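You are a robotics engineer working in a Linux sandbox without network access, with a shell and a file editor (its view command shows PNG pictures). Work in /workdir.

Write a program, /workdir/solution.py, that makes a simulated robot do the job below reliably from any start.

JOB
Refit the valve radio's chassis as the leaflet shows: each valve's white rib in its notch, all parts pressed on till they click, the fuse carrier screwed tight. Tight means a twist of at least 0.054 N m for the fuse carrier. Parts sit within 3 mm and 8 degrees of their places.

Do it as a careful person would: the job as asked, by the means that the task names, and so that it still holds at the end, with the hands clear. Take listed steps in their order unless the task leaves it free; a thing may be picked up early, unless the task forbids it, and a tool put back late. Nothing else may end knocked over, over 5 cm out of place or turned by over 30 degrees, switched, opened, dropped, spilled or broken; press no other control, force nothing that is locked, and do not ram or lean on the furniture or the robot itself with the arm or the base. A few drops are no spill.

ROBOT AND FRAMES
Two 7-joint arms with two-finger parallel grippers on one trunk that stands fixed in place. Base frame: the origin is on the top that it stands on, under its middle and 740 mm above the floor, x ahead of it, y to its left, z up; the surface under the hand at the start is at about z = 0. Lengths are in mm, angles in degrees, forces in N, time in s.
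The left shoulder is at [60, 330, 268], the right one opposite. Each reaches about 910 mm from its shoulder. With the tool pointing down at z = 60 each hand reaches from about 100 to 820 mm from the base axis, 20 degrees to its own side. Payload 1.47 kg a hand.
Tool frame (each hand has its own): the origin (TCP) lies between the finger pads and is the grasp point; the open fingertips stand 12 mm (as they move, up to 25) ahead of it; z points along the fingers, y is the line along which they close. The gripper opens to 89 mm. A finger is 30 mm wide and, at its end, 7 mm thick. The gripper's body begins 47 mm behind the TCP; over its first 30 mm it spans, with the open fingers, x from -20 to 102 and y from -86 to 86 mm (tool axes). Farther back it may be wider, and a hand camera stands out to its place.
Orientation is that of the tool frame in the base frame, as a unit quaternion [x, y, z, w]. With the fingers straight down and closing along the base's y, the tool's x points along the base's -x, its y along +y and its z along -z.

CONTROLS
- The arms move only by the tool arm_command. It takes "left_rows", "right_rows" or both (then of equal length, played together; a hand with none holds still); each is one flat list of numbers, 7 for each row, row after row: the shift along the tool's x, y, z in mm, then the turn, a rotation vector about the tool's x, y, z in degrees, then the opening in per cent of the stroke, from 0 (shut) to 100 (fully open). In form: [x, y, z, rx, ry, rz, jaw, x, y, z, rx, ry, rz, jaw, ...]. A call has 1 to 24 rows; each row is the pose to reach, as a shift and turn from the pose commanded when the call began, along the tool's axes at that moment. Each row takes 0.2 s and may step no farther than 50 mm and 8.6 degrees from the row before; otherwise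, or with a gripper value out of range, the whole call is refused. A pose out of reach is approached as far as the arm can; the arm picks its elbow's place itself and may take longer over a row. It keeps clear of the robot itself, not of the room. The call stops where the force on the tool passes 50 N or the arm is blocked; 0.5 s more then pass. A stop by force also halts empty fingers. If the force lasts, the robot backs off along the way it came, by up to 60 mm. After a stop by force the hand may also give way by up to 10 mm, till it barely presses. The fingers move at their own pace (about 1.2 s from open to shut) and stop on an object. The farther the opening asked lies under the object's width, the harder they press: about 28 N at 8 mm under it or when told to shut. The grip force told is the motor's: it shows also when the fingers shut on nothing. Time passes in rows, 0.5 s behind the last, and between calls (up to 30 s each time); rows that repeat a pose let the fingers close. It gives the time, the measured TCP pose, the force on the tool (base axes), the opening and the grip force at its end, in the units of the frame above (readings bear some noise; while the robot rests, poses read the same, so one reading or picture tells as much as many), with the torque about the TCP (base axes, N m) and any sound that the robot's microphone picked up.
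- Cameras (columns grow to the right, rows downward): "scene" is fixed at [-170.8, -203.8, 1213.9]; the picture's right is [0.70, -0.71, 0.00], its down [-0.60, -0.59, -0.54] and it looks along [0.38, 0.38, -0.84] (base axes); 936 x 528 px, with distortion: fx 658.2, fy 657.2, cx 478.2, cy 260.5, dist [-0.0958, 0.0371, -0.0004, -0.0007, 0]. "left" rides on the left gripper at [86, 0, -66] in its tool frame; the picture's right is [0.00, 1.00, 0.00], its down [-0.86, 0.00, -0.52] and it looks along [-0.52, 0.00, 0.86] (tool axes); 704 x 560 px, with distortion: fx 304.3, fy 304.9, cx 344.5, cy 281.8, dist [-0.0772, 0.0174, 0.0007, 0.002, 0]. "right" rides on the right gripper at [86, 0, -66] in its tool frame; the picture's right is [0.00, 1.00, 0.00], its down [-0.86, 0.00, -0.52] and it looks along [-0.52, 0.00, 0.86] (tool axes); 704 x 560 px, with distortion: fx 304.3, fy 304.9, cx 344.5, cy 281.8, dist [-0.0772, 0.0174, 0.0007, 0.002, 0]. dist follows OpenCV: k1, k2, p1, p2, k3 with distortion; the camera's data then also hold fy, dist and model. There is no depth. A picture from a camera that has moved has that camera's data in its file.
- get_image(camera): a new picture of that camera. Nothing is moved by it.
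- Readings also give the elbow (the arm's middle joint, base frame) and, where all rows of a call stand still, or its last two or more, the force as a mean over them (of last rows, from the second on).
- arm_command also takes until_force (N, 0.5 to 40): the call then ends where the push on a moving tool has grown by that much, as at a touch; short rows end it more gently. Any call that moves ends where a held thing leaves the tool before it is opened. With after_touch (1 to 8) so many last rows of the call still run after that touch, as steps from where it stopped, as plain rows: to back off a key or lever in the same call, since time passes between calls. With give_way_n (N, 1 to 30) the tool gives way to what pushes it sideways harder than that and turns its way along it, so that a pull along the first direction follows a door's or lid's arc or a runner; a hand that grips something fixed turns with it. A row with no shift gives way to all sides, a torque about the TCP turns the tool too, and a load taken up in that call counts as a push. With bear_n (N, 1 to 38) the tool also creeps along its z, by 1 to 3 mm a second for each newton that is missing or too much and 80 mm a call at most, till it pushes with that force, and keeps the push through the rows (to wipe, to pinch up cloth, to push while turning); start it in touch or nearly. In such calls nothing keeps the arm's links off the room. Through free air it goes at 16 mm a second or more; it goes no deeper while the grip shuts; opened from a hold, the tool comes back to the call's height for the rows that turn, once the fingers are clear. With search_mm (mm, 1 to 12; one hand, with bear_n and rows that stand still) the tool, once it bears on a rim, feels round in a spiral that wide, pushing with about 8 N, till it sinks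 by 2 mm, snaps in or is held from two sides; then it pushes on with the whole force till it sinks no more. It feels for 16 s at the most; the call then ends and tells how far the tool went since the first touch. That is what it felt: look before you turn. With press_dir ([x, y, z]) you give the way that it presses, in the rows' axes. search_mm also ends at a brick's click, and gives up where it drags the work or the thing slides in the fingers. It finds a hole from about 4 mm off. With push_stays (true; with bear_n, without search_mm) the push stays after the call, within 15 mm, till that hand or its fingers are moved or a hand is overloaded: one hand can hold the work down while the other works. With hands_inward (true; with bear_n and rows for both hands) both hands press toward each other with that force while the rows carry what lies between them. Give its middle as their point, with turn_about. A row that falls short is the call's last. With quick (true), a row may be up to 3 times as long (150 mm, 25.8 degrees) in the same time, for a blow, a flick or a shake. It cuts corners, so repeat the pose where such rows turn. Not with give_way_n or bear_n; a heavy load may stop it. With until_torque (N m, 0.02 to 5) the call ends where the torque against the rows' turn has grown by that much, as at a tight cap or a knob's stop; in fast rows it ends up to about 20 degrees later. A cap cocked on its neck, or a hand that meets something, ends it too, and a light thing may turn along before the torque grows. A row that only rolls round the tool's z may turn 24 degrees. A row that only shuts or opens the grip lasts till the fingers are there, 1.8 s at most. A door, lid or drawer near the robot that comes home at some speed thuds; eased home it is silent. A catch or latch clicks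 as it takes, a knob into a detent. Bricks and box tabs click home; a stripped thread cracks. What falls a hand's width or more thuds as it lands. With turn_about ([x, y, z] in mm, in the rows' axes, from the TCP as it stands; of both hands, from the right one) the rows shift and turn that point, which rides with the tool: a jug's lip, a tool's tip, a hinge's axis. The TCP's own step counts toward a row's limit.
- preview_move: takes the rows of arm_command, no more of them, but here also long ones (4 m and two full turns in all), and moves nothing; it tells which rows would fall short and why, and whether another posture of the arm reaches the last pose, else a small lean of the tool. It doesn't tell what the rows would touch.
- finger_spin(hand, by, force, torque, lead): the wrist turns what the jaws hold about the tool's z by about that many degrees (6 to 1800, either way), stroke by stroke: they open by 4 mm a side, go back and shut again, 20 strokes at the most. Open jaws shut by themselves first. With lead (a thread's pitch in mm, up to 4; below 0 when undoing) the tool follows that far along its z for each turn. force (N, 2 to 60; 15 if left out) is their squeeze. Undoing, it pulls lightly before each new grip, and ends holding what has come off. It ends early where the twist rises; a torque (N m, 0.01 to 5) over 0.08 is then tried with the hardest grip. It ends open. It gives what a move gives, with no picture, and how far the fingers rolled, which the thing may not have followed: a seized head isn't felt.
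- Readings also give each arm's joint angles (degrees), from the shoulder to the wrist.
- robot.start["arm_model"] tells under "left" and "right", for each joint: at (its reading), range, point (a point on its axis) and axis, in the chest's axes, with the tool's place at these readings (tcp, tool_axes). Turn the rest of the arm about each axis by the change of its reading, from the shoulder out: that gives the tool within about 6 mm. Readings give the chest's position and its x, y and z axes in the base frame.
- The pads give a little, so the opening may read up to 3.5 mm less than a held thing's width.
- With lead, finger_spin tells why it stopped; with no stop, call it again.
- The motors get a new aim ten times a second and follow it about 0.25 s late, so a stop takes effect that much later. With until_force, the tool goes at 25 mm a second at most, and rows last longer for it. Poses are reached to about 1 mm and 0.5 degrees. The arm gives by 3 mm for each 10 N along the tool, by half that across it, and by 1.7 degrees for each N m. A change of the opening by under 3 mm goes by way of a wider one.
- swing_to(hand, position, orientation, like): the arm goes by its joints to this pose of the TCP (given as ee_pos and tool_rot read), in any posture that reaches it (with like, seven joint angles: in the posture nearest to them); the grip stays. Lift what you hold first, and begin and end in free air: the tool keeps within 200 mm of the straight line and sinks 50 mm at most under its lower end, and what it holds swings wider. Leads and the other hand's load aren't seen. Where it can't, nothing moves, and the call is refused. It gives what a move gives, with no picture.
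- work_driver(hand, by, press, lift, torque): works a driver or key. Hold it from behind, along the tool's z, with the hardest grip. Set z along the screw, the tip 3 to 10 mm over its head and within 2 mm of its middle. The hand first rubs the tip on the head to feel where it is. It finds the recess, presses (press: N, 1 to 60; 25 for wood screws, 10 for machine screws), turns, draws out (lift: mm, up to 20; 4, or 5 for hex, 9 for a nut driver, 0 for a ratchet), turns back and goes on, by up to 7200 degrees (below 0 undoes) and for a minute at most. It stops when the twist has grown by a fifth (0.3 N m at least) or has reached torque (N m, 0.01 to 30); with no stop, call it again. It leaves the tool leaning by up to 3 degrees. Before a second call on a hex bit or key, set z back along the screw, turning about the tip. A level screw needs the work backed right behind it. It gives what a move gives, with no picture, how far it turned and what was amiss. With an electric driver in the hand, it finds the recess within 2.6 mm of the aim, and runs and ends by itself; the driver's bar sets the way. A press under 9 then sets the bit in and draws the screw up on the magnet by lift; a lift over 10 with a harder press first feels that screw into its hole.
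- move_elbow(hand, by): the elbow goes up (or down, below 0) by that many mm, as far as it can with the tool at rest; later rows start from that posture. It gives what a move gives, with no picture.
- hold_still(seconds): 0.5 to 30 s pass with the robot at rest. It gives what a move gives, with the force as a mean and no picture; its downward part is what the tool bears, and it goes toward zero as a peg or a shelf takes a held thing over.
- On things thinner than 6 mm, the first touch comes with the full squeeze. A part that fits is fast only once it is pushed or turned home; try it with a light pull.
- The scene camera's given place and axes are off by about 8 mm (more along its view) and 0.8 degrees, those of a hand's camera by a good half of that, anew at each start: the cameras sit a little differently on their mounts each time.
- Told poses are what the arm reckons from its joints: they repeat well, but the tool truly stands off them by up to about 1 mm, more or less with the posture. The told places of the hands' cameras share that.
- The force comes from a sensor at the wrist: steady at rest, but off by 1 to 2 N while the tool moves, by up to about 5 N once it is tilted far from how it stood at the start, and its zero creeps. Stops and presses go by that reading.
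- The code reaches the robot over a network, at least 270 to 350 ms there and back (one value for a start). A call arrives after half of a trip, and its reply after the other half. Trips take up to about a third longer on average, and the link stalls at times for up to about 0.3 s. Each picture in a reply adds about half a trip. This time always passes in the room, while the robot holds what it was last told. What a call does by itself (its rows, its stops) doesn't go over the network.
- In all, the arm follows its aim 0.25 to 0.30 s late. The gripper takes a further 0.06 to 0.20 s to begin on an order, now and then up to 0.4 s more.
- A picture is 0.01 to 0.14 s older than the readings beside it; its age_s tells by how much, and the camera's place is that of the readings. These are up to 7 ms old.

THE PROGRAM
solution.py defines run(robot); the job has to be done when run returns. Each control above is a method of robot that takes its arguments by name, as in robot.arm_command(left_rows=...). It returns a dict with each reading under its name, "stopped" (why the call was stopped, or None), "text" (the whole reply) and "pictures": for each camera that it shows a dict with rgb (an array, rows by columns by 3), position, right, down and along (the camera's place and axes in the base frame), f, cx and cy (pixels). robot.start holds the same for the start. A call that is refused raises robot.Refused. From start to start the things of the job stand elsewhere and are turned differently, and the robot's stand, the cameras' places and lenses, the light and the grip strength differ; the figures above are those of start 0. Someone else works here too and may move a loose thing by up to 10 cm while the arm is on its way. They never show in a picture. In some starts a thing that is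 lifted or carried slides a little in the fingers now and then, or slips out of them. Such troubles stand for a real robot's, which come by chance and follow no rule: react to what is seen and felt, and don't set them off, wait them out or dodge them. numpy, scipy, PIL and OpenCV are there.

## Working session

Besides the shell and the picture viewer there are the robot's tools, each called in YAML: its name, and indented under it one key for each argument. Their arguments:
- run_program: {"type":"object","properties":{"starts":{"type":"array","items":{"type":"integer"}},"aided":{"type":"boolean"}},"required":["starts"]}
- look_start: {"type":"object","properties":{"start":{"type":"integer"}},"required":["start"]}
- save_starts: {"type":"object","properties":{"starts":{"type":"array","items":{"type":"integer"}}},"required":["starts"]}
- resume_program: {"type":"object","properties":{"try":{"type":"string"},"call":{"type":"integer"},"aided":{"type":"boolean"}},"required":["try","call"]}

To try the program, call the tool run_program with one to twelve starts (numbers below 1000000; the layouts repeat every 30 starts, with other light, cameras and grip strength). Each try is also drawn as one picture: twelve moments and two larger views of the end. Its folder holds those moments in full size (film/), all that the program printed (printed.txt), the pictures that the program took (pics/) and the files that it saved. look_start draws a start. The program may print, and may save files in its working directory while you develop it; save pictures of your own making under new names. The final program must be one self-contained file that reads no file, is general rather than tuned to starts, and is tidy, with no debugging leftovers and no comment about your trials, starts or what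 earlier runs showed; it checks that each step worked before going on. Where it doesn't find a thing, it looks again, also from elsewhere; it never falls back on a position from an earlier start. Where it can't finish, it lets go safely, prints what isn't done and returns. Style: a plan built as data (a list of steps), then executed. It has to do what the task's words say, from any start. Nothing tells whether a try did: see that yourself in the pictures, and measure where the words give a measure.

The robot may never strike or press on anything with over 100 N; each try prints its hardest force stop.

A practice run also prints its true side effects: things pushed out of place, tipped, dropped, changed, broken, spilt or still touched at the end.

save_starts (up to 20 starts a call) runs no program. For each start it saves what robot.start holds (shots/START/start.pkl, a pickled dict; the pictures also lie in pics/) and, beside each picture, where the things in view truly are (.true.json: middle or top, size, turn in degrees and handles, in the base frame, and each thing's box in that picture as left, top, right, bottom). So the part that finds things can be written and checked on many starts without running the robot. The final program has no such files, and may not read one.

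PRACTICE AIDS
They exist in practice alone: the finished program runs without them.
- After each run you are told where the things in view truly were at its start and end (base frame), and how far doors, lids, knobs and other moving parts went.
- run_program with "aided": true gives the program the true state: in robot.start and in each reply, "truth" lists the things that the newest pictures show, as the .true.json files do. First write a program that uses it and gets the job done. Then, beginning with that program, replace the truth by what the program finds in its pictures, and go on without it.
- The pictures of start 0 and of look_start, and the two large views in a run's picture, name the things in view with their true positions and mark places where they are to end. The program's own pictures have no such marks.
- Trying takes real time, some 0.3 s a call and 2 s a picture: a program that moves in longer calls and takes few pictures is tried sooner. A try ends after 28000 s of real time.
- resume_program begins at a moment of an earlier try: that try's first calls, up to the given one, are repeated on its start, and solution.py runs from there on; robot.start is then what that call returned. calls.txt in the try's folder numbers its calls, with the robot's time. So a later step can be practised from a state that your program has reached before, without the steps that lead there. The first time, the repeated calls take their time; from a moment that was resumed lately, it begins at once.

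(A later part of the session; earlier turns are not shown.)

run_program:
  starts: [8,38,68,2,3,7]

```text
start 8: the program ran to its end; ended at 189 s after 99 calls; force stops 0; side effects: none; picture: runs/007_start8/film.png
truly, at the start (base frame, mm): radio chassis middle [340.0, 100.0, 48.0], turned -90.0 degrees; red valve middle [293.0, 430.0, 38.0], turned 174.0 degrees; screening can middle [359.0, -261.0, 32.0], turned -98.0 degrees; gold valve middle [379.0, 432.0, 38.0], turned 170.0 degrees; screening can middle [182.0, -162.0, 32.0], turned 18.0 degrees; blue valve middle [484.0, 206.0, 38.0], turned -177.0 degrees; screening can middle [107.0, -38.0, 32.0], turned -116.0 degrees; square filter can middle [334.0, -128.0, 26.0], turned -30.0 degrees; square filter can middle [545.0, -222.0, 26.0], turned 165.0 degrees; black valve middle [102.0, 110.0, 48.0], turned 68.0 degrees; silver valve middle [381.0, 337.0, 46.0], turned 80.0 degrees; orange capacitor middle [437.0, -117.0, 29.0], turned -93.0 degrees; orange capacitor middle [644.0, -211.0, 29.0], turned 90.0 degrees; fuse carrier middle [468.0, 408.0, 14.0], turned -42.0 degrees; white voltage link middle [200.0, -83.0, 12.0], turned -73.0 degrees; green wave coil middle [292.0, 494.0, 18.0], turned 98.0 degrees
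truly, at the end (base frame, mm): radio chassis middle [340.0, 100.0, 48.0], turned -90.0 degrees; red valve middle [293.0, 430.0, 38.0], turned 174.0 degrees; screening can middle [359.0, -261.0, 32.0], turned -98.0 degrees; gold valve middle [379.0, 432.0, 38.0], turned 170.0 degrees; screening can middle [182.0, -162.0, 32.0], turned 18.0 degrees; blue valve middle [484.0, 206.0, 38.0], turned -177.0 degrees; screening can middle [107.0, -38.0, 32.0], turned -116.0 degrees; square filter can middle [352.0, 55.0, 71.0], turned 0.0 degrees; square filter can middle [545.0, -222.0, 26.0], turned 165.0 degrees; black valve middle [102.0, 110.0, 48.0], turned 68.0 degrees; silver valve middle [381.0, 337.0, 46.0], turned 80.0 degrees; orange capacitor middle [415.0, 55.0, 74.0], turned -93.0 degrees; orange capacitor middle [644.0, -211.0, 29.0], turned 90.0 degrees; fuse carrier middle [468.0, 408.0, 14.0], turned -42.0 degrees; white voltage link middle [416.0, -9.0, 96.0], turned -90.0 degrees; green wave coil middle [292.0, 494.0, 18.0], turned 98.0 degrees

start 38: the program ran to its end; ended at 241 s after 102 calls; force stops 0; side effects: none; picture: runs/007_start38/film.png
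truly, at the start (base frame, mm): radio chassis middle [340.0, 100.0, 48.0], turned -90.0 degrees; red valve middle [293.0, 430.0, 38.0], turned 174.0 degrees; screening can middle [359.0, -261.0, 32.0], turned -98.0 degrees; gold valve middle [379.0, 432.0, 38.0], turned 170.0 degrees; screening can middle [182.0, -162.0, 32.0], turned 18.0 degrees; blue valve middle [484.0, 206.0, 38.0], turned -177.0 degrees; screening can middle [107.0, -38.0, 32.0], turned -116.0 degrees; square filter can middle [334.0, -128.0, 26.0], turned -30.0 degrees; square filter can middle [545.0, -222.0, 26.0], turned 165.0 degrees; black valve middle [102.0, 110.0, 48.0], turned 68.0 degrees; silver valve middle [381.0, 337.0, 46.0], turned 80.0 degrees; orange capacitor middle [437.0, -117.0, 29.0], turned -93.0 degrees; orange capacitor middle [644.0, -211.0, 29.0], turned 90.0 degrees; fuse carrier middle [468.0, 408.0, 14.0], turned -42.0 degrees; white voltage link middle [200.0, -83.0, 12.0], turned -73.0 degrees; green wave coil middle [292.0, 494.0, 18.0], turned 98.0 degrees
truly, at the end (base frame, mm): radio chassis middle [340.0, 100.0, 48.0], turned -90.0 degrees; red valve middle [352.0, 235.0, 83.0], turned -90.0 degrees; screening can middle [359.0, -261.0, 32.0], turned -98.0 degrees; gold valve middle [379.0, 432.0, 38.0], turned 170.0 degrees; screening can middle [352.0, 235.0, 77.0], turned 108.0 degrees; blue valve middle [484.0, 206.0, 38.0], turned -177.0 degrees; screening can middle [107.0, -38.0, 32.0], turned -116.0 degrees; square filter can middle [334.0, -128.0, 26.0], turned -30.0 degrees; square filter can middle [545.0, -222.0, 26.0], turned 165.0 degrees; black valve middle [102.0, 110.0, 48.0], turned 68.0 degrees; silver valve middle [415.0,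 172.0, 91.0], turned -90.0 degrees; orange capacitor middle [437.0, -117.0, 29.0], turned -93.0 degrees; orange capacitor middle [644.0, -211.0, 29.0], turned 90.0 degrees; fuse carrier middle [416.0, -46.0, 100.0], turned 35.0 degrees; white voltage link middle [200.0, -83.0, 12.0], turned -73.0 degrees; green wave coil middle [278.0, 248.0, 63.0], turned 150.0 degrees

start 68: the program ran to its end; ended at 159 s after 88 calls; force stops 2, the hardest at 54 N; side effects: none; picture: runs/007_start68/film.png
truly, at the start (base frame, mm): radio chassis middle [340.0, 100.0, 48.0], turned -90.0 degrees; red valve middle [293.0, 430.0, 38.0], turned 174.0 degrees; screening can middle [359.0, -261.0, 32.0], turned -98.0 degrees; gold valve middle [379.0, 432.0, 38.0], turned 170.0 degrees; screening can middle [182.0, -162.0, 32.0], turned 18.0 degrees; blue valve middle [484.0, 206.0, 38.0], turned -177.0 degrees; screening can middle [107.0, -38.0, 32.0], turned -116.0 degrees; square filter can middle [334.0, -128.0, 26.0], turned -30.0 degrees; square filter can middle [545.0, -222.0, 26.0], turned 165.0 degrees; black valve middle [102.0, 110.0, 48.0], turned 68.0 degrees; silver valve middle [381.0, 337.0, 46.0], turned 80.0 degrees; orange capacitor middle [437.0, -117.0, 29.0], turned -93.0 degrees; orange capacitor middle [644.0, -211.0, 29.0], turned 90.0 degrees; fuse carrier middle [468.0, 408.0, 14.0], turned -42.0 degrees; white voltage link middle [200.0, -83.0, 12.0], turned -73.0 degrees; green wave coil middle [292.0, 494.0, 18.0], turned 98.0 degrees
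truly, at the end (base frame, mm): radio chassis middle [340.0, 100.0, 48.0], turned -90.0 degrees; red valve middle [293.0, 430.0, 38.0], turned 174.0 degrees; screening can middle [360.0, -262.0, 32.0], turned -97.0 degrees; gold valve middle [379.0, 432.0, 38.0], turned 170.0 degrees; screening can middle [182.0, -162.0, 32.0], turned 18.0 degrees; blue valve middle [484.0, 206.0, 38.0], turned -177.0 degrees; screening can middle [107.0, -38.0, 32.0], turned -116.0 degrees; square filter can middle [327.0, -120.0, 26.0], turned -30.0 degrees; square filter can middle [545.0, -222.0, 26.0], turned 165.0 degrees; black valve middle [102.0, 110.0, 48.0], turned 68.0 degrees; silver valve middle [381.0, 337.0, 46.0], turned 80.0 degrees; orange capacitor middle [438.0, -118.0, 29.0], turned -93.0 degrees; orange capacitor middle [644.0, -211.0, 29.0], turned 90.0 degrees; fuse carrier middle [468.0, 408.0, 14.0], turned -42.0 degrees; green wave coil middle [292.0, 494.0, 18.0], turned 98.0 degrees; yellow wave coil middle [454.0, 365.0, 18.0], turned 91.0 degrees

start 2: the program ran to its end; ended at 16 s after 10 calls; force stops 0; side effects: none; picture: runs/007_start2/film.png
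truly, at the start (base frame, mm): radio chassis middle [340.0, 150.0, 48.0], turned -90.0 degrees; red valve middle [454.0, 438.0, 38.0], turned 111.0 degrees; screening can middle [421.0, -183.0, 32.0], turned 22.0 degrees; gold valve middle [475.0, 173.0, 38.0], turned 91.0 degrees; screening can middle [136.0, -137.0, 32.0], turned 38.0 degrees; blue valve middle [331.0, 457.0, 38.0], turned 81.0 degrees; screening can middle [410.0, -72.0, 32.0], turned -6.0 degrees; square filter can middle [354.0, -208.0, 26.0], turned -51.0 degrees; square filter can middle [255.0, -71.0, 26.0], turned -136.0 degrees; black valve middle [237.0, 650.0, 48.0], turned 169.0 degrees; silver valve middle [554.0, 577.0, 46.0], turned 36.0 degrees; orange capacitor middle [426.0, -270.0, 29.0], turned -7.0 degrees; orange capacitor middle [358.0, -143.0, 29.0], turned 175.0 degrees; fuse carrier middle [178.0, 345.0, 14.0], turned 76.0 degrees; white voltage link middle [578.0, -14.0, 12.0], turned -165.0 degrees; green wave coil middle [225.0, 365.0, 18.0], turned 51.0 degrees
truly, at the end (base frame, mm): radio chassis middle [340.0, 150.0, 48.0], turned -90.0 degrees; red valve middle [454.0, 438.0, 38.0], turned 111.0 degrees; screening can middle [421.0, -183.0, 32.0], turned 22.0 degrees; gold valve middle [475.0, 173.0, 38.0], turned 91.0 degrees; screening can middle [136.0, -137.0, 32.0], turned 38.0 degrees; blue valve middle [331.0, 457.0, 38.0], turned 81.0 degrees; screening can middle [410.0, -72.0, 32.0], turned -6.0 degrees; square filter can middle [354.0, -208.0, 26.0], turned -51.0 degrees; square filter can middle [255.0, -71.0, 26.0], turned -136.0 degrees; black valve middle [237.0, 650.0, 48.0], turned 169.0 degrees; silver valve middle [554.0, 577.0, 46.0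], turned 36.0 degrees; orange capacitor middle [426.0, -270.0, 29.0], turned -7.0 degrees; orange capacitor middle [358.0, -143.0, 29.0], turned 175.0 degrees; fuse carrier middle [178.0, 345.0, 14.0], turned 76.0 degrees; white voltage link middle [578.0, -14.0, 12.0], turned -165.0 degrees; green wave coil middle [225.0, 365.0, 18.0], turned 51.0 degrees

start 3: the program ran to its end; ended at 16 s after 10 calls; force stops 0; side effects: none; picture: runs/007_start3/film.png
truly, at the start (base frame, mm): radio chassis middle [209.0, 23.0, 48.0], turned -89.0 degrees; red valve middle [442.0, 110.0, 38.0], turned -70.0 degrees; screening can middle [382.0, 16.0, 32.0], turned 89.0 degrees; gold valve middle [125.0, 443.0, 38.0], turned -111.0 degrees; screening can middle [515.0, -232.0, 32.0], turned 35.0 degrees; blue valve middle [250.0, 368.0, 38.0], turned -22.0 degrees; screening can middle [253.0, -214.0, 32.0], turned -76.0 degrees; square filter can middle [325.0, -208.0, 26.0], turned -123.0 degrees; square filter can middle [407.0, -176.0, 26.0], turned 147.0 degrees; black valve middle [364.0, 249.0, 48.0], turned -89.0 degrees; silver valve middle [389.0, 172.0, 46.0], turned -134.0 degrees; orange capacitor middle [458.0, -45.0, 29.0], turned -177.0 degrees; orange capacitor middle [346.0, -275.0, 29.0], turned -86.0 degrees; fuse carrier middle [175.0, 285.0, 14.0], turned -65.0 degrees; white voltage link middle [364.0, -41.0, 12.0], turned 137.0 degrees; green wave coil middle [264.0, 257.0, 18.0], turned 159.0 degrees
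truly, at the end (base frame, mm): radio chassis middle [209.0, 23.0, 48.0], turned -89.0 degrees; red valve middle [442.0, 110.0, 38.0], turned -70.0 degrees; screening can middle [382.0, 16.0, 32.0], turned 89.0 degrees; gold valve middle [125.0, 443.0, 38.0], turned -111.0 degrees; screening can middle [515.0, -232.0, 32.0], turned 35.0 degrees; blue valve middle [250.0, 368.0, 38.0], turned -22.0 degrees; screening can middle [253.0, -214.0, 32.0], turned -76.0 degrees; square filter can middle [325.0, -208.0, 26.0], turned -123.0 degrees; square filter can middle [407.0, -176.0, 26.0], turned 147.0 degrees; black valve middle [364.0, 249.0, 48.0], turned -89.0 degrees; silver valve middle [389.0, 172.0, 46.0], turned -134.0 degrees; orange capacitor middle [458.0, -45.0, 29.0], turned -177.0 degrees; orange capacitor middle [346.0, -275.0, 29.0], turned -86.0 degrees; fuse carrier middle [175.0, 285.0, 14.0], turned -65.0 degrees; white voltage link middle [364.0, -41.0, 12.0], turned 137.0 degrees; green wave coil middle [264.0, 257.0, 18.0], turned 159.0 degrees

start 7: the program ran to its end; ended at 17 s after 10 calls; force stops 0; side effects: none; picture: runs/007_start7/film.png
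truly, at the start (base frame, mm): radio chassis middle [290.0, 100.0, 48.0], turned -90.0 degrees; red valve middle [389.0, 390.0, 38.0], turned 15.0 degrees; screening can middle [48.0, -159.0, 32.0], turned -23.0 degrees; gold valve middle [327.0, 401.0, 38.0], turned -38.0 degrees; screening can middle [321.0, -136.0, 32.0], turned -179.0 degrees; blue valve middle [-14.0, 448.0, 38.0], turned -76.0 degrees; screening can middle [522.0, -172.0, 32.0], turned -21.0 degrees; square filter can middle [136.0, 43.0, 26.0], turned 25.0 degrees; square filter can middle [118.0, -89.0, 26.0], turned 133.0 degrees; black valve middle [218.0, 344.0, 48.0], turned -165.0 degrees; silver valve middle [239.0, 460.0, 46.0], turned -79.0 degrees; orange capacitor middle [415.0, -132.0, 29.0], turned 27.0 degrees; orange capacitor middle [399.0, -219.0, 29.0], turned -147.0 degrees; white voltage link middle [198.0, -147.0, 12.0], turned -78.0 degrees; green wave coil middle [294.0, 558.0, 18.0], turned -57.0 degrees; yellow wave coil middle [218.0, 537.0, 18.0], turned 32.0 degrees
truly, at the end (base frame, mm): radio chassis middle [290.0, 100.0, 48.0], turned -90.0 degrees; red valve middle [389.0, 390.0, 38.0], turned 15.0 degrees; screening can middle [48.0, -159.0, 32.0], turned -23.0 degrees; gold valve middle [327.0, 401.0, 38.0], turned -38.0 degrees; screening can middle [321.0, -136.0, 32.0], turned -179.0 degrees; blue valve middle [-14.0, 448.0, 38.0], turned -76.0 degrees; screening can middle [522.0, -172.0, 32.0], turned -21.0 degrees; square filter can middle [136.0, 43.0, 26.0], turned 25.0 degrees; square filter can middle [118.0, -89.0, 26.0], turned 133.0 degrees; black valve middle [218.0, 344.0, 48.0], turned -165.0 degrees; orange capacitor middle [415.0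, -132.0, 29.0], turned 27.0 degrees; orange capacitor middle [399.0, -219.0, 29.0], turned -147.0 degrees; white voltage link middle [198.0, -147.0, 12.0], turned -78.0 degrees; purple wave coil middle [462.0, 330.0, 18.0], turned 8.0 degrees; brown knob middle [233.0, -216.0, 10.0], turned 162.0 degrees; brown knob middle [461.0, -191.0, 10.0], turned 120.0 degrees
```

```bash
cd /workdir; cut -c1-330 runs/007_start8/log.txt
```

```text
1 swing {} l 5.7 [299.5, 400.1, 400.1] F [0.0, -0.1, 0.0] M [0.02, -0.02, 0.0] o 88.8 0.0  
   dt 5.7 from [  60.  -19.  -21.  115.   -7.   83. -138.] want [-16. -41.  -0. 123.  -0.  98. 104.] got [-17. -42.   0. 124.   0.  98. 103.]
== pick knob
2 swing {} r 7.8 [283.6, -232.4, 169.5] F [0.0, 0.1, 0.1] M [-0.02, 0.01, 0.0] o 88.8 0.1  
   dt 2.1 from [  79.  -34.  -48.  127.  -25.   78. -138.] want [  24.  -45.   -1.  163.   -0.   61. -156.] got [  26.  -45.   -2.  164.   -2.   61. -155.]
3 arm_c {} r 9.8 [284.3, -232.2, 140.0] F [0.1, 0.0, 0.0] M [0.01, 0.01, 0.01] o 42.1 0.1  
4 arm_c {} r 11.8 [284.3, -232.3, 42.9] F [-0.2, 0.0, 0.2] M [-0.01, -0.03, 0.0] o 42.1 0.0  
5 arm_c {} r 13.3 [283.6, -232.6, 27.5] F [-0.2, -0.1, 0.0] M [0.01, -0.02, 0.0] o 42.1 0.1  
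6 arm_c {} r 14.7 [283.6, -232.6, 27.5] F [0.0, -0.1, 0.3] M [0.02, 0.01, 0.0] o 28.1 20.3  
7 arm_c {} r 16.6 [283.5, -232.4, 189.3] F [-0.1, -0.2, 0.0] M [0.03, -0.02, -0.01] o 28.1 21.4  
== put knob (0, 0)
8 swing {} r 18.4 [259.8, -32.4, 190.1] F [0.1, -0.1, 0.1] M [0.01, 0.01, 0.01] o 28.1 20.2  
   dt 1.8 from [  26.  -46.   -3.  161.   -2.   65. -155.] want [  56.  -19.    0.  143.    0.   56. -124.] got [  56.  -19.   -0.  143.   -0.   56. -124.]
9 arm_c {} r 20.2 [259.7, -33.2, 97.3] F [0.1, 0.1, 0.2] M [-0.02, 0.02, 0.0] o 28.1 20.5  
10 arm_c {'until_force': 4} r 22.5 [260.3, -32.5, 85.4] F [-0.3, -0.1, 0.7] M [-0.03, 0.01, 0.01] o 28.1 21.1 stopped in row 5 (right hand): the force on the tool changed by as much as was asked; the commanded pose now lies on the row's line, as far along as the tool got stopped in row 5 (right hand): the force on the tool chang
   touch 85.4 expect 87.5 seat 75
11 arm_c {'bear_n': 12, 'search_mm': 3} r 25.7 [259.7, -33.2, 75.1] F [0.1, 1.1, 1.0] M [0.02, 0.02, -0.01] o 28.1 21.4 stopped in row 3 (right hand): it sank and bears again, or is held from two sides; the commanded pose is now the measured one the right tool went since the first touch: [-0.7, -0.6, -10.1] | heard: snap | stopp
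12 arm_c {'bear_n': 8} r 27.8 [259.7, -33.1, 75.1] F [-2.0, -2.6, 8.2] M [-0.02, 0.05, -0.01] o 28.1 20.4  
13 arm_c {'bear_n': 14} r 29.9 [259.7, -33.1, 74.9] F [-3.3, -4.5, 13.4] M [-0.11, 0.09, -0.02] o 28.1 20.7  
14 arm_c {'bear_n': 20} r 31.9 [260.1, -33.0, 72.8] F [-5.7, -7.2, 20.9] M [-0.25, 0.13, -0.03] o 28.1 21.0  
15 arm_c {'bear_n': 28} r 34.0 [260.1, -33.0, 72.5] F [-7.4, -10.0, 27.7] M [-0.32, 0.17, -0.02] o 28.1 21.1  
16 arm_c {} r 35.7 [260.1, -33.2, 72.4] F [0.1, 0.1, 0.2] M [-0.02, 0.01, 0.01] o 38.0 0.1  
17 arm_c {} r 37.5 [259.0, -33.0, 121.5] F [-0.1, 0.2, 0.1] M [-0.03, -0.01, -0.01] o 38.0 0.1  
18 arm_c {} r 39.4 [260.6, -33.5, 219.2] F [-0.1, 0.0, 0.0] M [0.02, -0.02, 0.01] o 38.0 0.1  
== pick knob2
19 swing {} r 45.1 [399.1, -187.1, 170.5] F [0.0, 0.1, 0.0] M [-0.02, 0.0, 0.0] o 38.0 0.0  
   dt 5.7 from [  55.  -21.    1.  140.    0.   61. -124.] want [ 19. -15.   4. 143.   1.  52. 112.] got [ 17. -15.   6. 143.   2.  52. 111.]
20 arm_c {} r 46.6 [398.3, -186.4, 140.1] F [0.0, 0.3, 0.1] M [-0.04, -0.01, 0.0] o 42.1 0.1  
21 arm_c {} r 48.5 [399.0, -185.7, 42.6] F [0.1, 0.2, 0.1] M [-0.03, 0.02, 0.0] o 42.1 0.0  
22 arm_c {} r 50.0 [398.5, -187.1, 27.5] F [0.1, 0.2, 0.1] M [-0.03, 0.02, 0.0] o 42.1 0.0  
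23 arm_c {} r 51.4 [398.6, -187.0, 27.7] F [-0.1, 0.1, 0.4] M [0.0, 0.0, 0.0] o 27.6 20.9  
24 arm_c {} r 53.3 [398.1, -186.9, 190.5] F [0.0, 0.0, -0.5] M [0.01, 0.0, 0.01] o 27.6 21.5  
== put knob2 (1.5, 0)
25 swing {} r 58.9 [261.4, 30.7, 189.9] F [0.1, 0.0, -0.2] M [0.01, 0.02, 0.0] o 27.6 21.0  
   dt 5.6 from [ 19. -17.   4. 141.   2.  56. 112.] want [  55.   -8.    6.  132.    1.   56. -120.] got [  55.   -8.    6.  132.    1.   56. -120.]
26 arm_c {} r 60.8 [261.6, 30.9, 97.3] F [0.2, 0.2, 0.0] M [-0.03, 0.03, 0.0] o 27.6 20.8  
27 arm_c {'until_force': 4} r 63.0 [261.6, 31.5, 87.7] F [0.0, 0.2, 0.5] M [-0.04, 0.0, 0.0] o 27.6 20.8 stopped in row 4 (right hand): the force on the tool changed by as much as was asked; the commanded pose now lies on the row's line, as far along as the tool got stopped in row 4 (right hand): the force on the tool changed by
   touch 87.7 expect 87.5 seat 75
28 arm_c {'bear_n': 12, 'search_mm': 3} r 69.3 [256.0, 31.1, 75.3] F [0.3, 0.9, 0.4] M [-0.02, 0.03, 0.04] o 27.6 20.8 stopped in row 3 (right hand): it sank and bears again, or is held from two sides; the commanded pose is now the measured one the right tool went since the first touch: [-5.9, -0.7, -12.4] | heard: snap | stoppe
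29 arm_c {'bear_n': 8} r 71.4 [256.0, 31.1, 75.3] F [-1.8, -2.9, 7.6] M [-0.02, 0.01, 0.02] o 27.6 21.1  
30 arm_c {'bear_n': 14} r 73.6 [256.1, 31.2, 75.2] F [-3.5, -5.7, 14.5] M [-0.15, 0.04, 0.01] o 27.6 20.8  
31 arm_c {'bear_n': 20} r 75.6 [256.5, 31.2, 73.4] F [-4.6, -7.5, 19.1] M [-0.2, 0.04, 0.01] o 27.6 20.5  
32 arm_c {'bear_n': 28} r 77.7 [256.7, 31.1, 72.6] F [-6.9, -11.6, 28.4] M [-0.29, 0.09, 0.0] o 27.6 21.0  
33 arm_c {} r 79.5 [256.7, 31.0, 72.6] F [0.1, 0.3, 0.1] M [-0.06, 0.03, 0.0] o 37.5 0.1  
34 arm_c {} r 81.2 [256.0, 30.8, 120.6] F [0.2, 0.3, -0.2] M [-0.03, 0.03, 0.0] o 37.5 0.0  
35 arm_c {} r 83.2 [256.8, 31.2, 220.3] F [0.1, 0.0, 0.1] M [-0.01, 0.01, 0.01] o 37.5 0.0  
== pick link
36 swing {} r 84.9 [199.7, -83.2, 170.2] F [0.0, 0.2, -0.1] M [-0.02, 0.01, 0.0] o 37.5 0.0  
   dt 1.7 from [  53.  -11.    8.  130.    1.   61. -120.] want [  61.  -34.   -1.  157.   -1.   57. -136.] got [  62.  -34.   -1.  158.   -1.   57. -136.]
37 arm_c {} r 86.4 [199.8, -83.7, 140.0] F [0.2, 0.4, -0.1] M [-0.05, 0.03, 0.0] o 29.7 0.0  
38 arm_c {} r 88.4 [199.9, -82.9, 50.7] F [-0.1, 0.2, 0.0] M [-0.02, -0.02, -0.01] o 29.7 0.1  
39 arm_c {} r 89.9 [200.0, -83.1, 36.1] F [0.2, 0.4, 0.0] M [-0.04, 0.04, 0.0] o 29.7 0.1  
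40 arm_c {} r 91.3 [199.8, -83.2, 35.9] F [0.3, 0.3, 0.0] M [-0.04, 0.04, 0.0] o 14.0 20.8  
41 arm_c {} r 93.0 [199.6, -83.4, 189.9] F [0.2, 0.3, -0.1] M [-0.04, 0.04, 0.0] o 14.0 20.5  
== put link (0, 0)
42 swing {} r 95.7 [415.3, -9.0, 189.7] F [0.0, 0.3, -0.1] M [-0.04, 0.01, 0.01] o 14.0 21.1  
   dt 2.7 from [  62.  -36.   -1.  155.   -1.   61. -136.] want [  43.    4.   -1.  119.    0.   57. -138.] got [  44.    4.   -2.  119.    0.   57. -138.]
43 arm_c {} r 98.2 [416.1, -9.0, 136.2] F [0.1, 0.2, -0.2] M [-0.03, 0.01, 0.0] o 14.0 20.9  
44 arm_c {'until_force': 4} r 100.7 [415.7, -9.0, 119.3] F [0.7, 0.9, -0.9] M [-0.03, 0.02, 0.01] o 14.0 21.0 stopped in row 5 (right hand): the force on the tool changed by as much as was asked; the commanded pose now lies on the row's line, as far along as the tool got heard: snap | stopped in row 5 (right hand): the force on 
   touch 119.3 expect 126 seat 118
45 arm_c {'bear_n': 8} r 102.8 [415.7, -8.9, 119.3] F [-3.3, -2.9, 8.1] M [-0.1, 0.14, 0.0] o 14.0 20.8  
46 arm_c {'bear_n': 14} r 104.8 [415.7, -8.9, 119.3] F [-5.9, -5.2, 13.8] M [-0.12, 0.14, -0.02] o 14.0 20.6  
47 arm_c {'bear_n': 20} r 106.9 [415.7, -8.9, 119.2] F [-8.3, -7.2, 19.6] M [-0.21, 0.19, 0.01] o 14.0 20.8  
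48 arm_c {'bear_n': 28} r 109.0 [417.3, -8.9, 115.2] F [-10.4, -9.7, 28.8] M [-0.25, 0.26, 0.01] o 14.0 21.2  
49 arm_c {} r 111.4 [417.3, -9.4, 116.0] F [0.1, 0.2, 0.0] M [-0.02, 0.02, 0.0] o 26.0 0.1  heard: pop
50 arm_c {} r 113.0 [416.2, -8.6, 160.9] F [0.1, 0.3, -0.2] M [-0.02, 0.01, 0.0] o 26.0 0.1  
51 arm_c {} r 114.8 [416.8, -9.4, 219.2] F [0.1, 0.2, -0.4] M [-0.04, 0.03, 0.0] o 26.0 0.0  
== pick cap
52 swing {} r 117.0 [437.0, -116.6, 170.2] F [0.1, 0.4, -0.2] M [-0.05, 0.01, 0.0] o 26.0 0.1  
   dt 2.2 from [  42.    2.   -0.  116.    0.   62. -138.] want [  40.   -3.  -11.  130.   -1.   53. -150.] got [  36.   -3.   -6.  130.   -0.   53. -150.]
53 arm_c {} r 118.4 [437.1, -116.6, 140.2] F [0.0, 0.3, 0.1] M [-0.04, 0.0, 0.01] o 41.2 0.0  
54 arm_c {} r 120.4 [436.8, -116.2, 73.3] F [0.1, 0.5, 0.0] M [-0.07, 0.02, -0.01] o 41.2 0.1  
55 arm_c {} r 122.7 [436.7, -117.6, 58.1] F [0.1, 0.4, -0.1] M [-0.05, 0.01, 0.0] o 41.2 0.1  
56 arm_c {} r 124.2 [436.8, -117.5, 58.2] F [0.2, 0.2, 0.0] M [-0.03, 0.02, -0.01] o 24.8 20.6  
57 arm_c {} r 126.0 [436.7, -117.1, 190.5] F [0.0, 0.3, -0.5] M [-0.03, 0.01, 0.0] o 24.8 20.4  
== put cap (0, 0)
58 swing {} r 128.3 [415.6, 54.5, 189.8] F [0.0, 0.2, -0.7] M [-0.02, 0.01, 0.0] o 24.8 20.8  
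   dt 2.3 from [  40.   -5.  -10.  128.   -1.   56. -150.] want [  44.   12.    4.  108.   -1.   60. -132.] got [  42.   12.    5.  108.   -1.   60. -132.]
59 arm_c {} r 130.8 [415.1, 55.1, 125.3] F [0.0, 0.2, -0.7] M [-0.02, 0.0, -0.01] o 24.8 21.6  
60 arm_c {'until_force': 4} r 132.9 [415.1, 55.0, 112.9] F [0.1, 0.2, -1.0] M [-0.04, 0.0, -0.01] o 24.8 21.0 stopped in row 5 (right hand): the force on the tool changed by as much as was asked; the commanded pose now lies on the row's line, as far along as the tool got stopped in row 5 (right hand): the force on the tool chang
   touch 112.9 expect 115 seat 103
61 arm_c {'bear_n': 12, 'search_mm': 3} r 142.8 [413.9, 55.3, 103.8] F [0.4, 0.2, -0.3] M [0.04, -0.01, -0.01] o 24.8 20.8 stopped in row 3 (right hand): it sank and bears again, or is held from two sides; the commanded pose is now the measured one the right tool went since the first touch: [-1.6, 0.4, -5.8] | heard: snap | stop
62 arm_c {'bear_n': 8} r 144.9 [414.1, 55.6, 103.6] F [-2.7, -2.9, 7.5] M [-0.17, 0.1, 0.0] o 24.8 20.3  
63 arm_c {'bear_n': 14} r 146.9 [414.5, 55.9, 102.9] F [-3.8, -5.0, 14.1] M [-0.26, 0.11, 0.01] o 24.8 21.0  
64 arm_c {'bear_n': 20} r 149.0 [415.7, 55.7, 97.9] F [-3.2, -5.4, 16.5] M [-0.24, 0.07, 0.02] o 24.8 20.6  
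65 arm_c {'bear_n': 28} r 151.0 [417.5, 55.3, 82.4] F [-3.2, -8.0, 21.2] M [-0.18, 0.15, 0.03] o 24.8 21.4  
66 arm_c {} r 152.8 [417.4, 55.1, 82.3] F [0.1, 0.2, -0.2] M [-0.02, 0.02, 0.0] o 36.8 0.1  
67 arm_c {} r 154.4 [414.2, 55.5, 130.5] F [-0.1, 0.3, -0.3] M [-0.03, -0.01, 0.0] o 36.8 0.1  
68 arm_c {} r 156.4 [417.8, 54.7, 220.2] F [-0.1, 0.5, -0.5] M [-0.07, -0.03, 0.0] o 36.8 0.1  
== pick filter
69 swing {} r 158.3 [334.1, -127.9, 169.9] F [-0.2, 0.5, -0.2] M [-0.07, -0.02, 0.0] o 36.8 0.0  
   dt 1.9 from [  40.   11.    8.  105.   -3.   64. -131.] want [  35.  -21.    1.  148.    0.   53. -114.] got [  35.  -21.    1.  148.    1.   53. -114.]
70 arm_c {} r 159.8 [334.1, -128.2, 140.1] F [-0.1, 0.3, -0.3] M [-0.04, -0.01, 0.0] o 46.7 0.1  
71 arm_c {} r 161.6 [333.9, -127.5, 67.2] F [0.0, 0.4, -0.1] M [-0.05, 0.02, 0.0] o 46.7 0.0  
72 arm_c {} r 163.1 [333.5, -127.8, 52.2] F [-0.1, 0.1, -0.1] M [0.0, -0.02, 0.0] o 46.7 0.1  
73 arm_c {} r 164.5 [333.6, -128.0, 52.0] F [-0.1, 0.1, -0.2] M [-0.01, -0.02, 0.0] o 30.8 20.5  
74 arm_c {} r 166.3 [333.8, -128.1, 190.2] F [0.1, 0.2, -0.2] M [-0.02, 0.0, -0.01] o 30.8 20.6  
== put filter (0, 0)
75 swing {} r 168.8 [352.6, 54.0, 190.2] F [-0.1, 0.2, -0.4] M [-0.02, -0.01, 0.0] o 30.8 20.9  
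   dt 2.5 from [  35.  -23.    1.  146.    1.   57. -114.] want [  64.    5.  -11.  118.    1.   58. -128.] got [  55.    5.   -2.  118.    0.   57. -128.]
76 arm_c {} r 171.2 [351.6, 54.9, 147.2] F [-0.1, 0.2, -0.6] M [-0.01, -0.02, 0.0] o 30.8 21.3  
77 arm_c {'until_force': 4} r 174.9 [352.0, 55.0, 97.1] F [0.4, 1.2, -2.1] M [-0.06, -0.03, -0.01] o 30.8 20.7 stopped in row 11 (right hand): the force on the tool changed by as much as was asked; the commanded pose now lies on the row's line, as far along as the tool got heard: snap | stopped in row 11 (right hand): the force 
   touch 97.1 expect 137 seat 97
78 arm_c {'bear_n': 8} r 177.0 [352.0, 55.0, 97.1] F [-3.2, -3.6, 7.7] M [-0.17, 0.05, 0.0] o 30.8 21.1  
79 arm_c {'bear_n': 14} r 179.1 [352.0, 55.1, 97.1] F [-5.3, -6.3, 13.9] M [-0.23, 0.1, -0.02] o 30.8 21.2  
80 arm_c {'bear_n': 20} r 181.2 [353.3, 55.0, 93.3] F [-4.2, -6.8, 17.0] M [-0.25, 0.07, 0.0] o 30.8 21.0  
81 arm_c {'bear_n': 28} r 183.3 [355.5, 55.1, 78.2] F [-1.1, -7.1, 17.1] M [-0.29, 0.05, 0.04] o 30.8 21.1  
82 arm_c {} r 185.2 [355.5, 55.1, 78.2] F [0.0, 0.4, -0.2] M [-0.05, 0.0, 0.0] o 42.8 0.0  
83 arm_c {} r 186.8 [352.4, 55.5, 127.9] F [-0.1, 0.2, -0.1] M [-0.02, -0.01, 0.0] o 42.8 0.1  
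84 arm_c {} r 188.8 [355.7, 54.9, 220.3] F [-0.1, 0.3, -0.3] M [-0.03, -0.01, 0.0] o 42.8 0.1  
```

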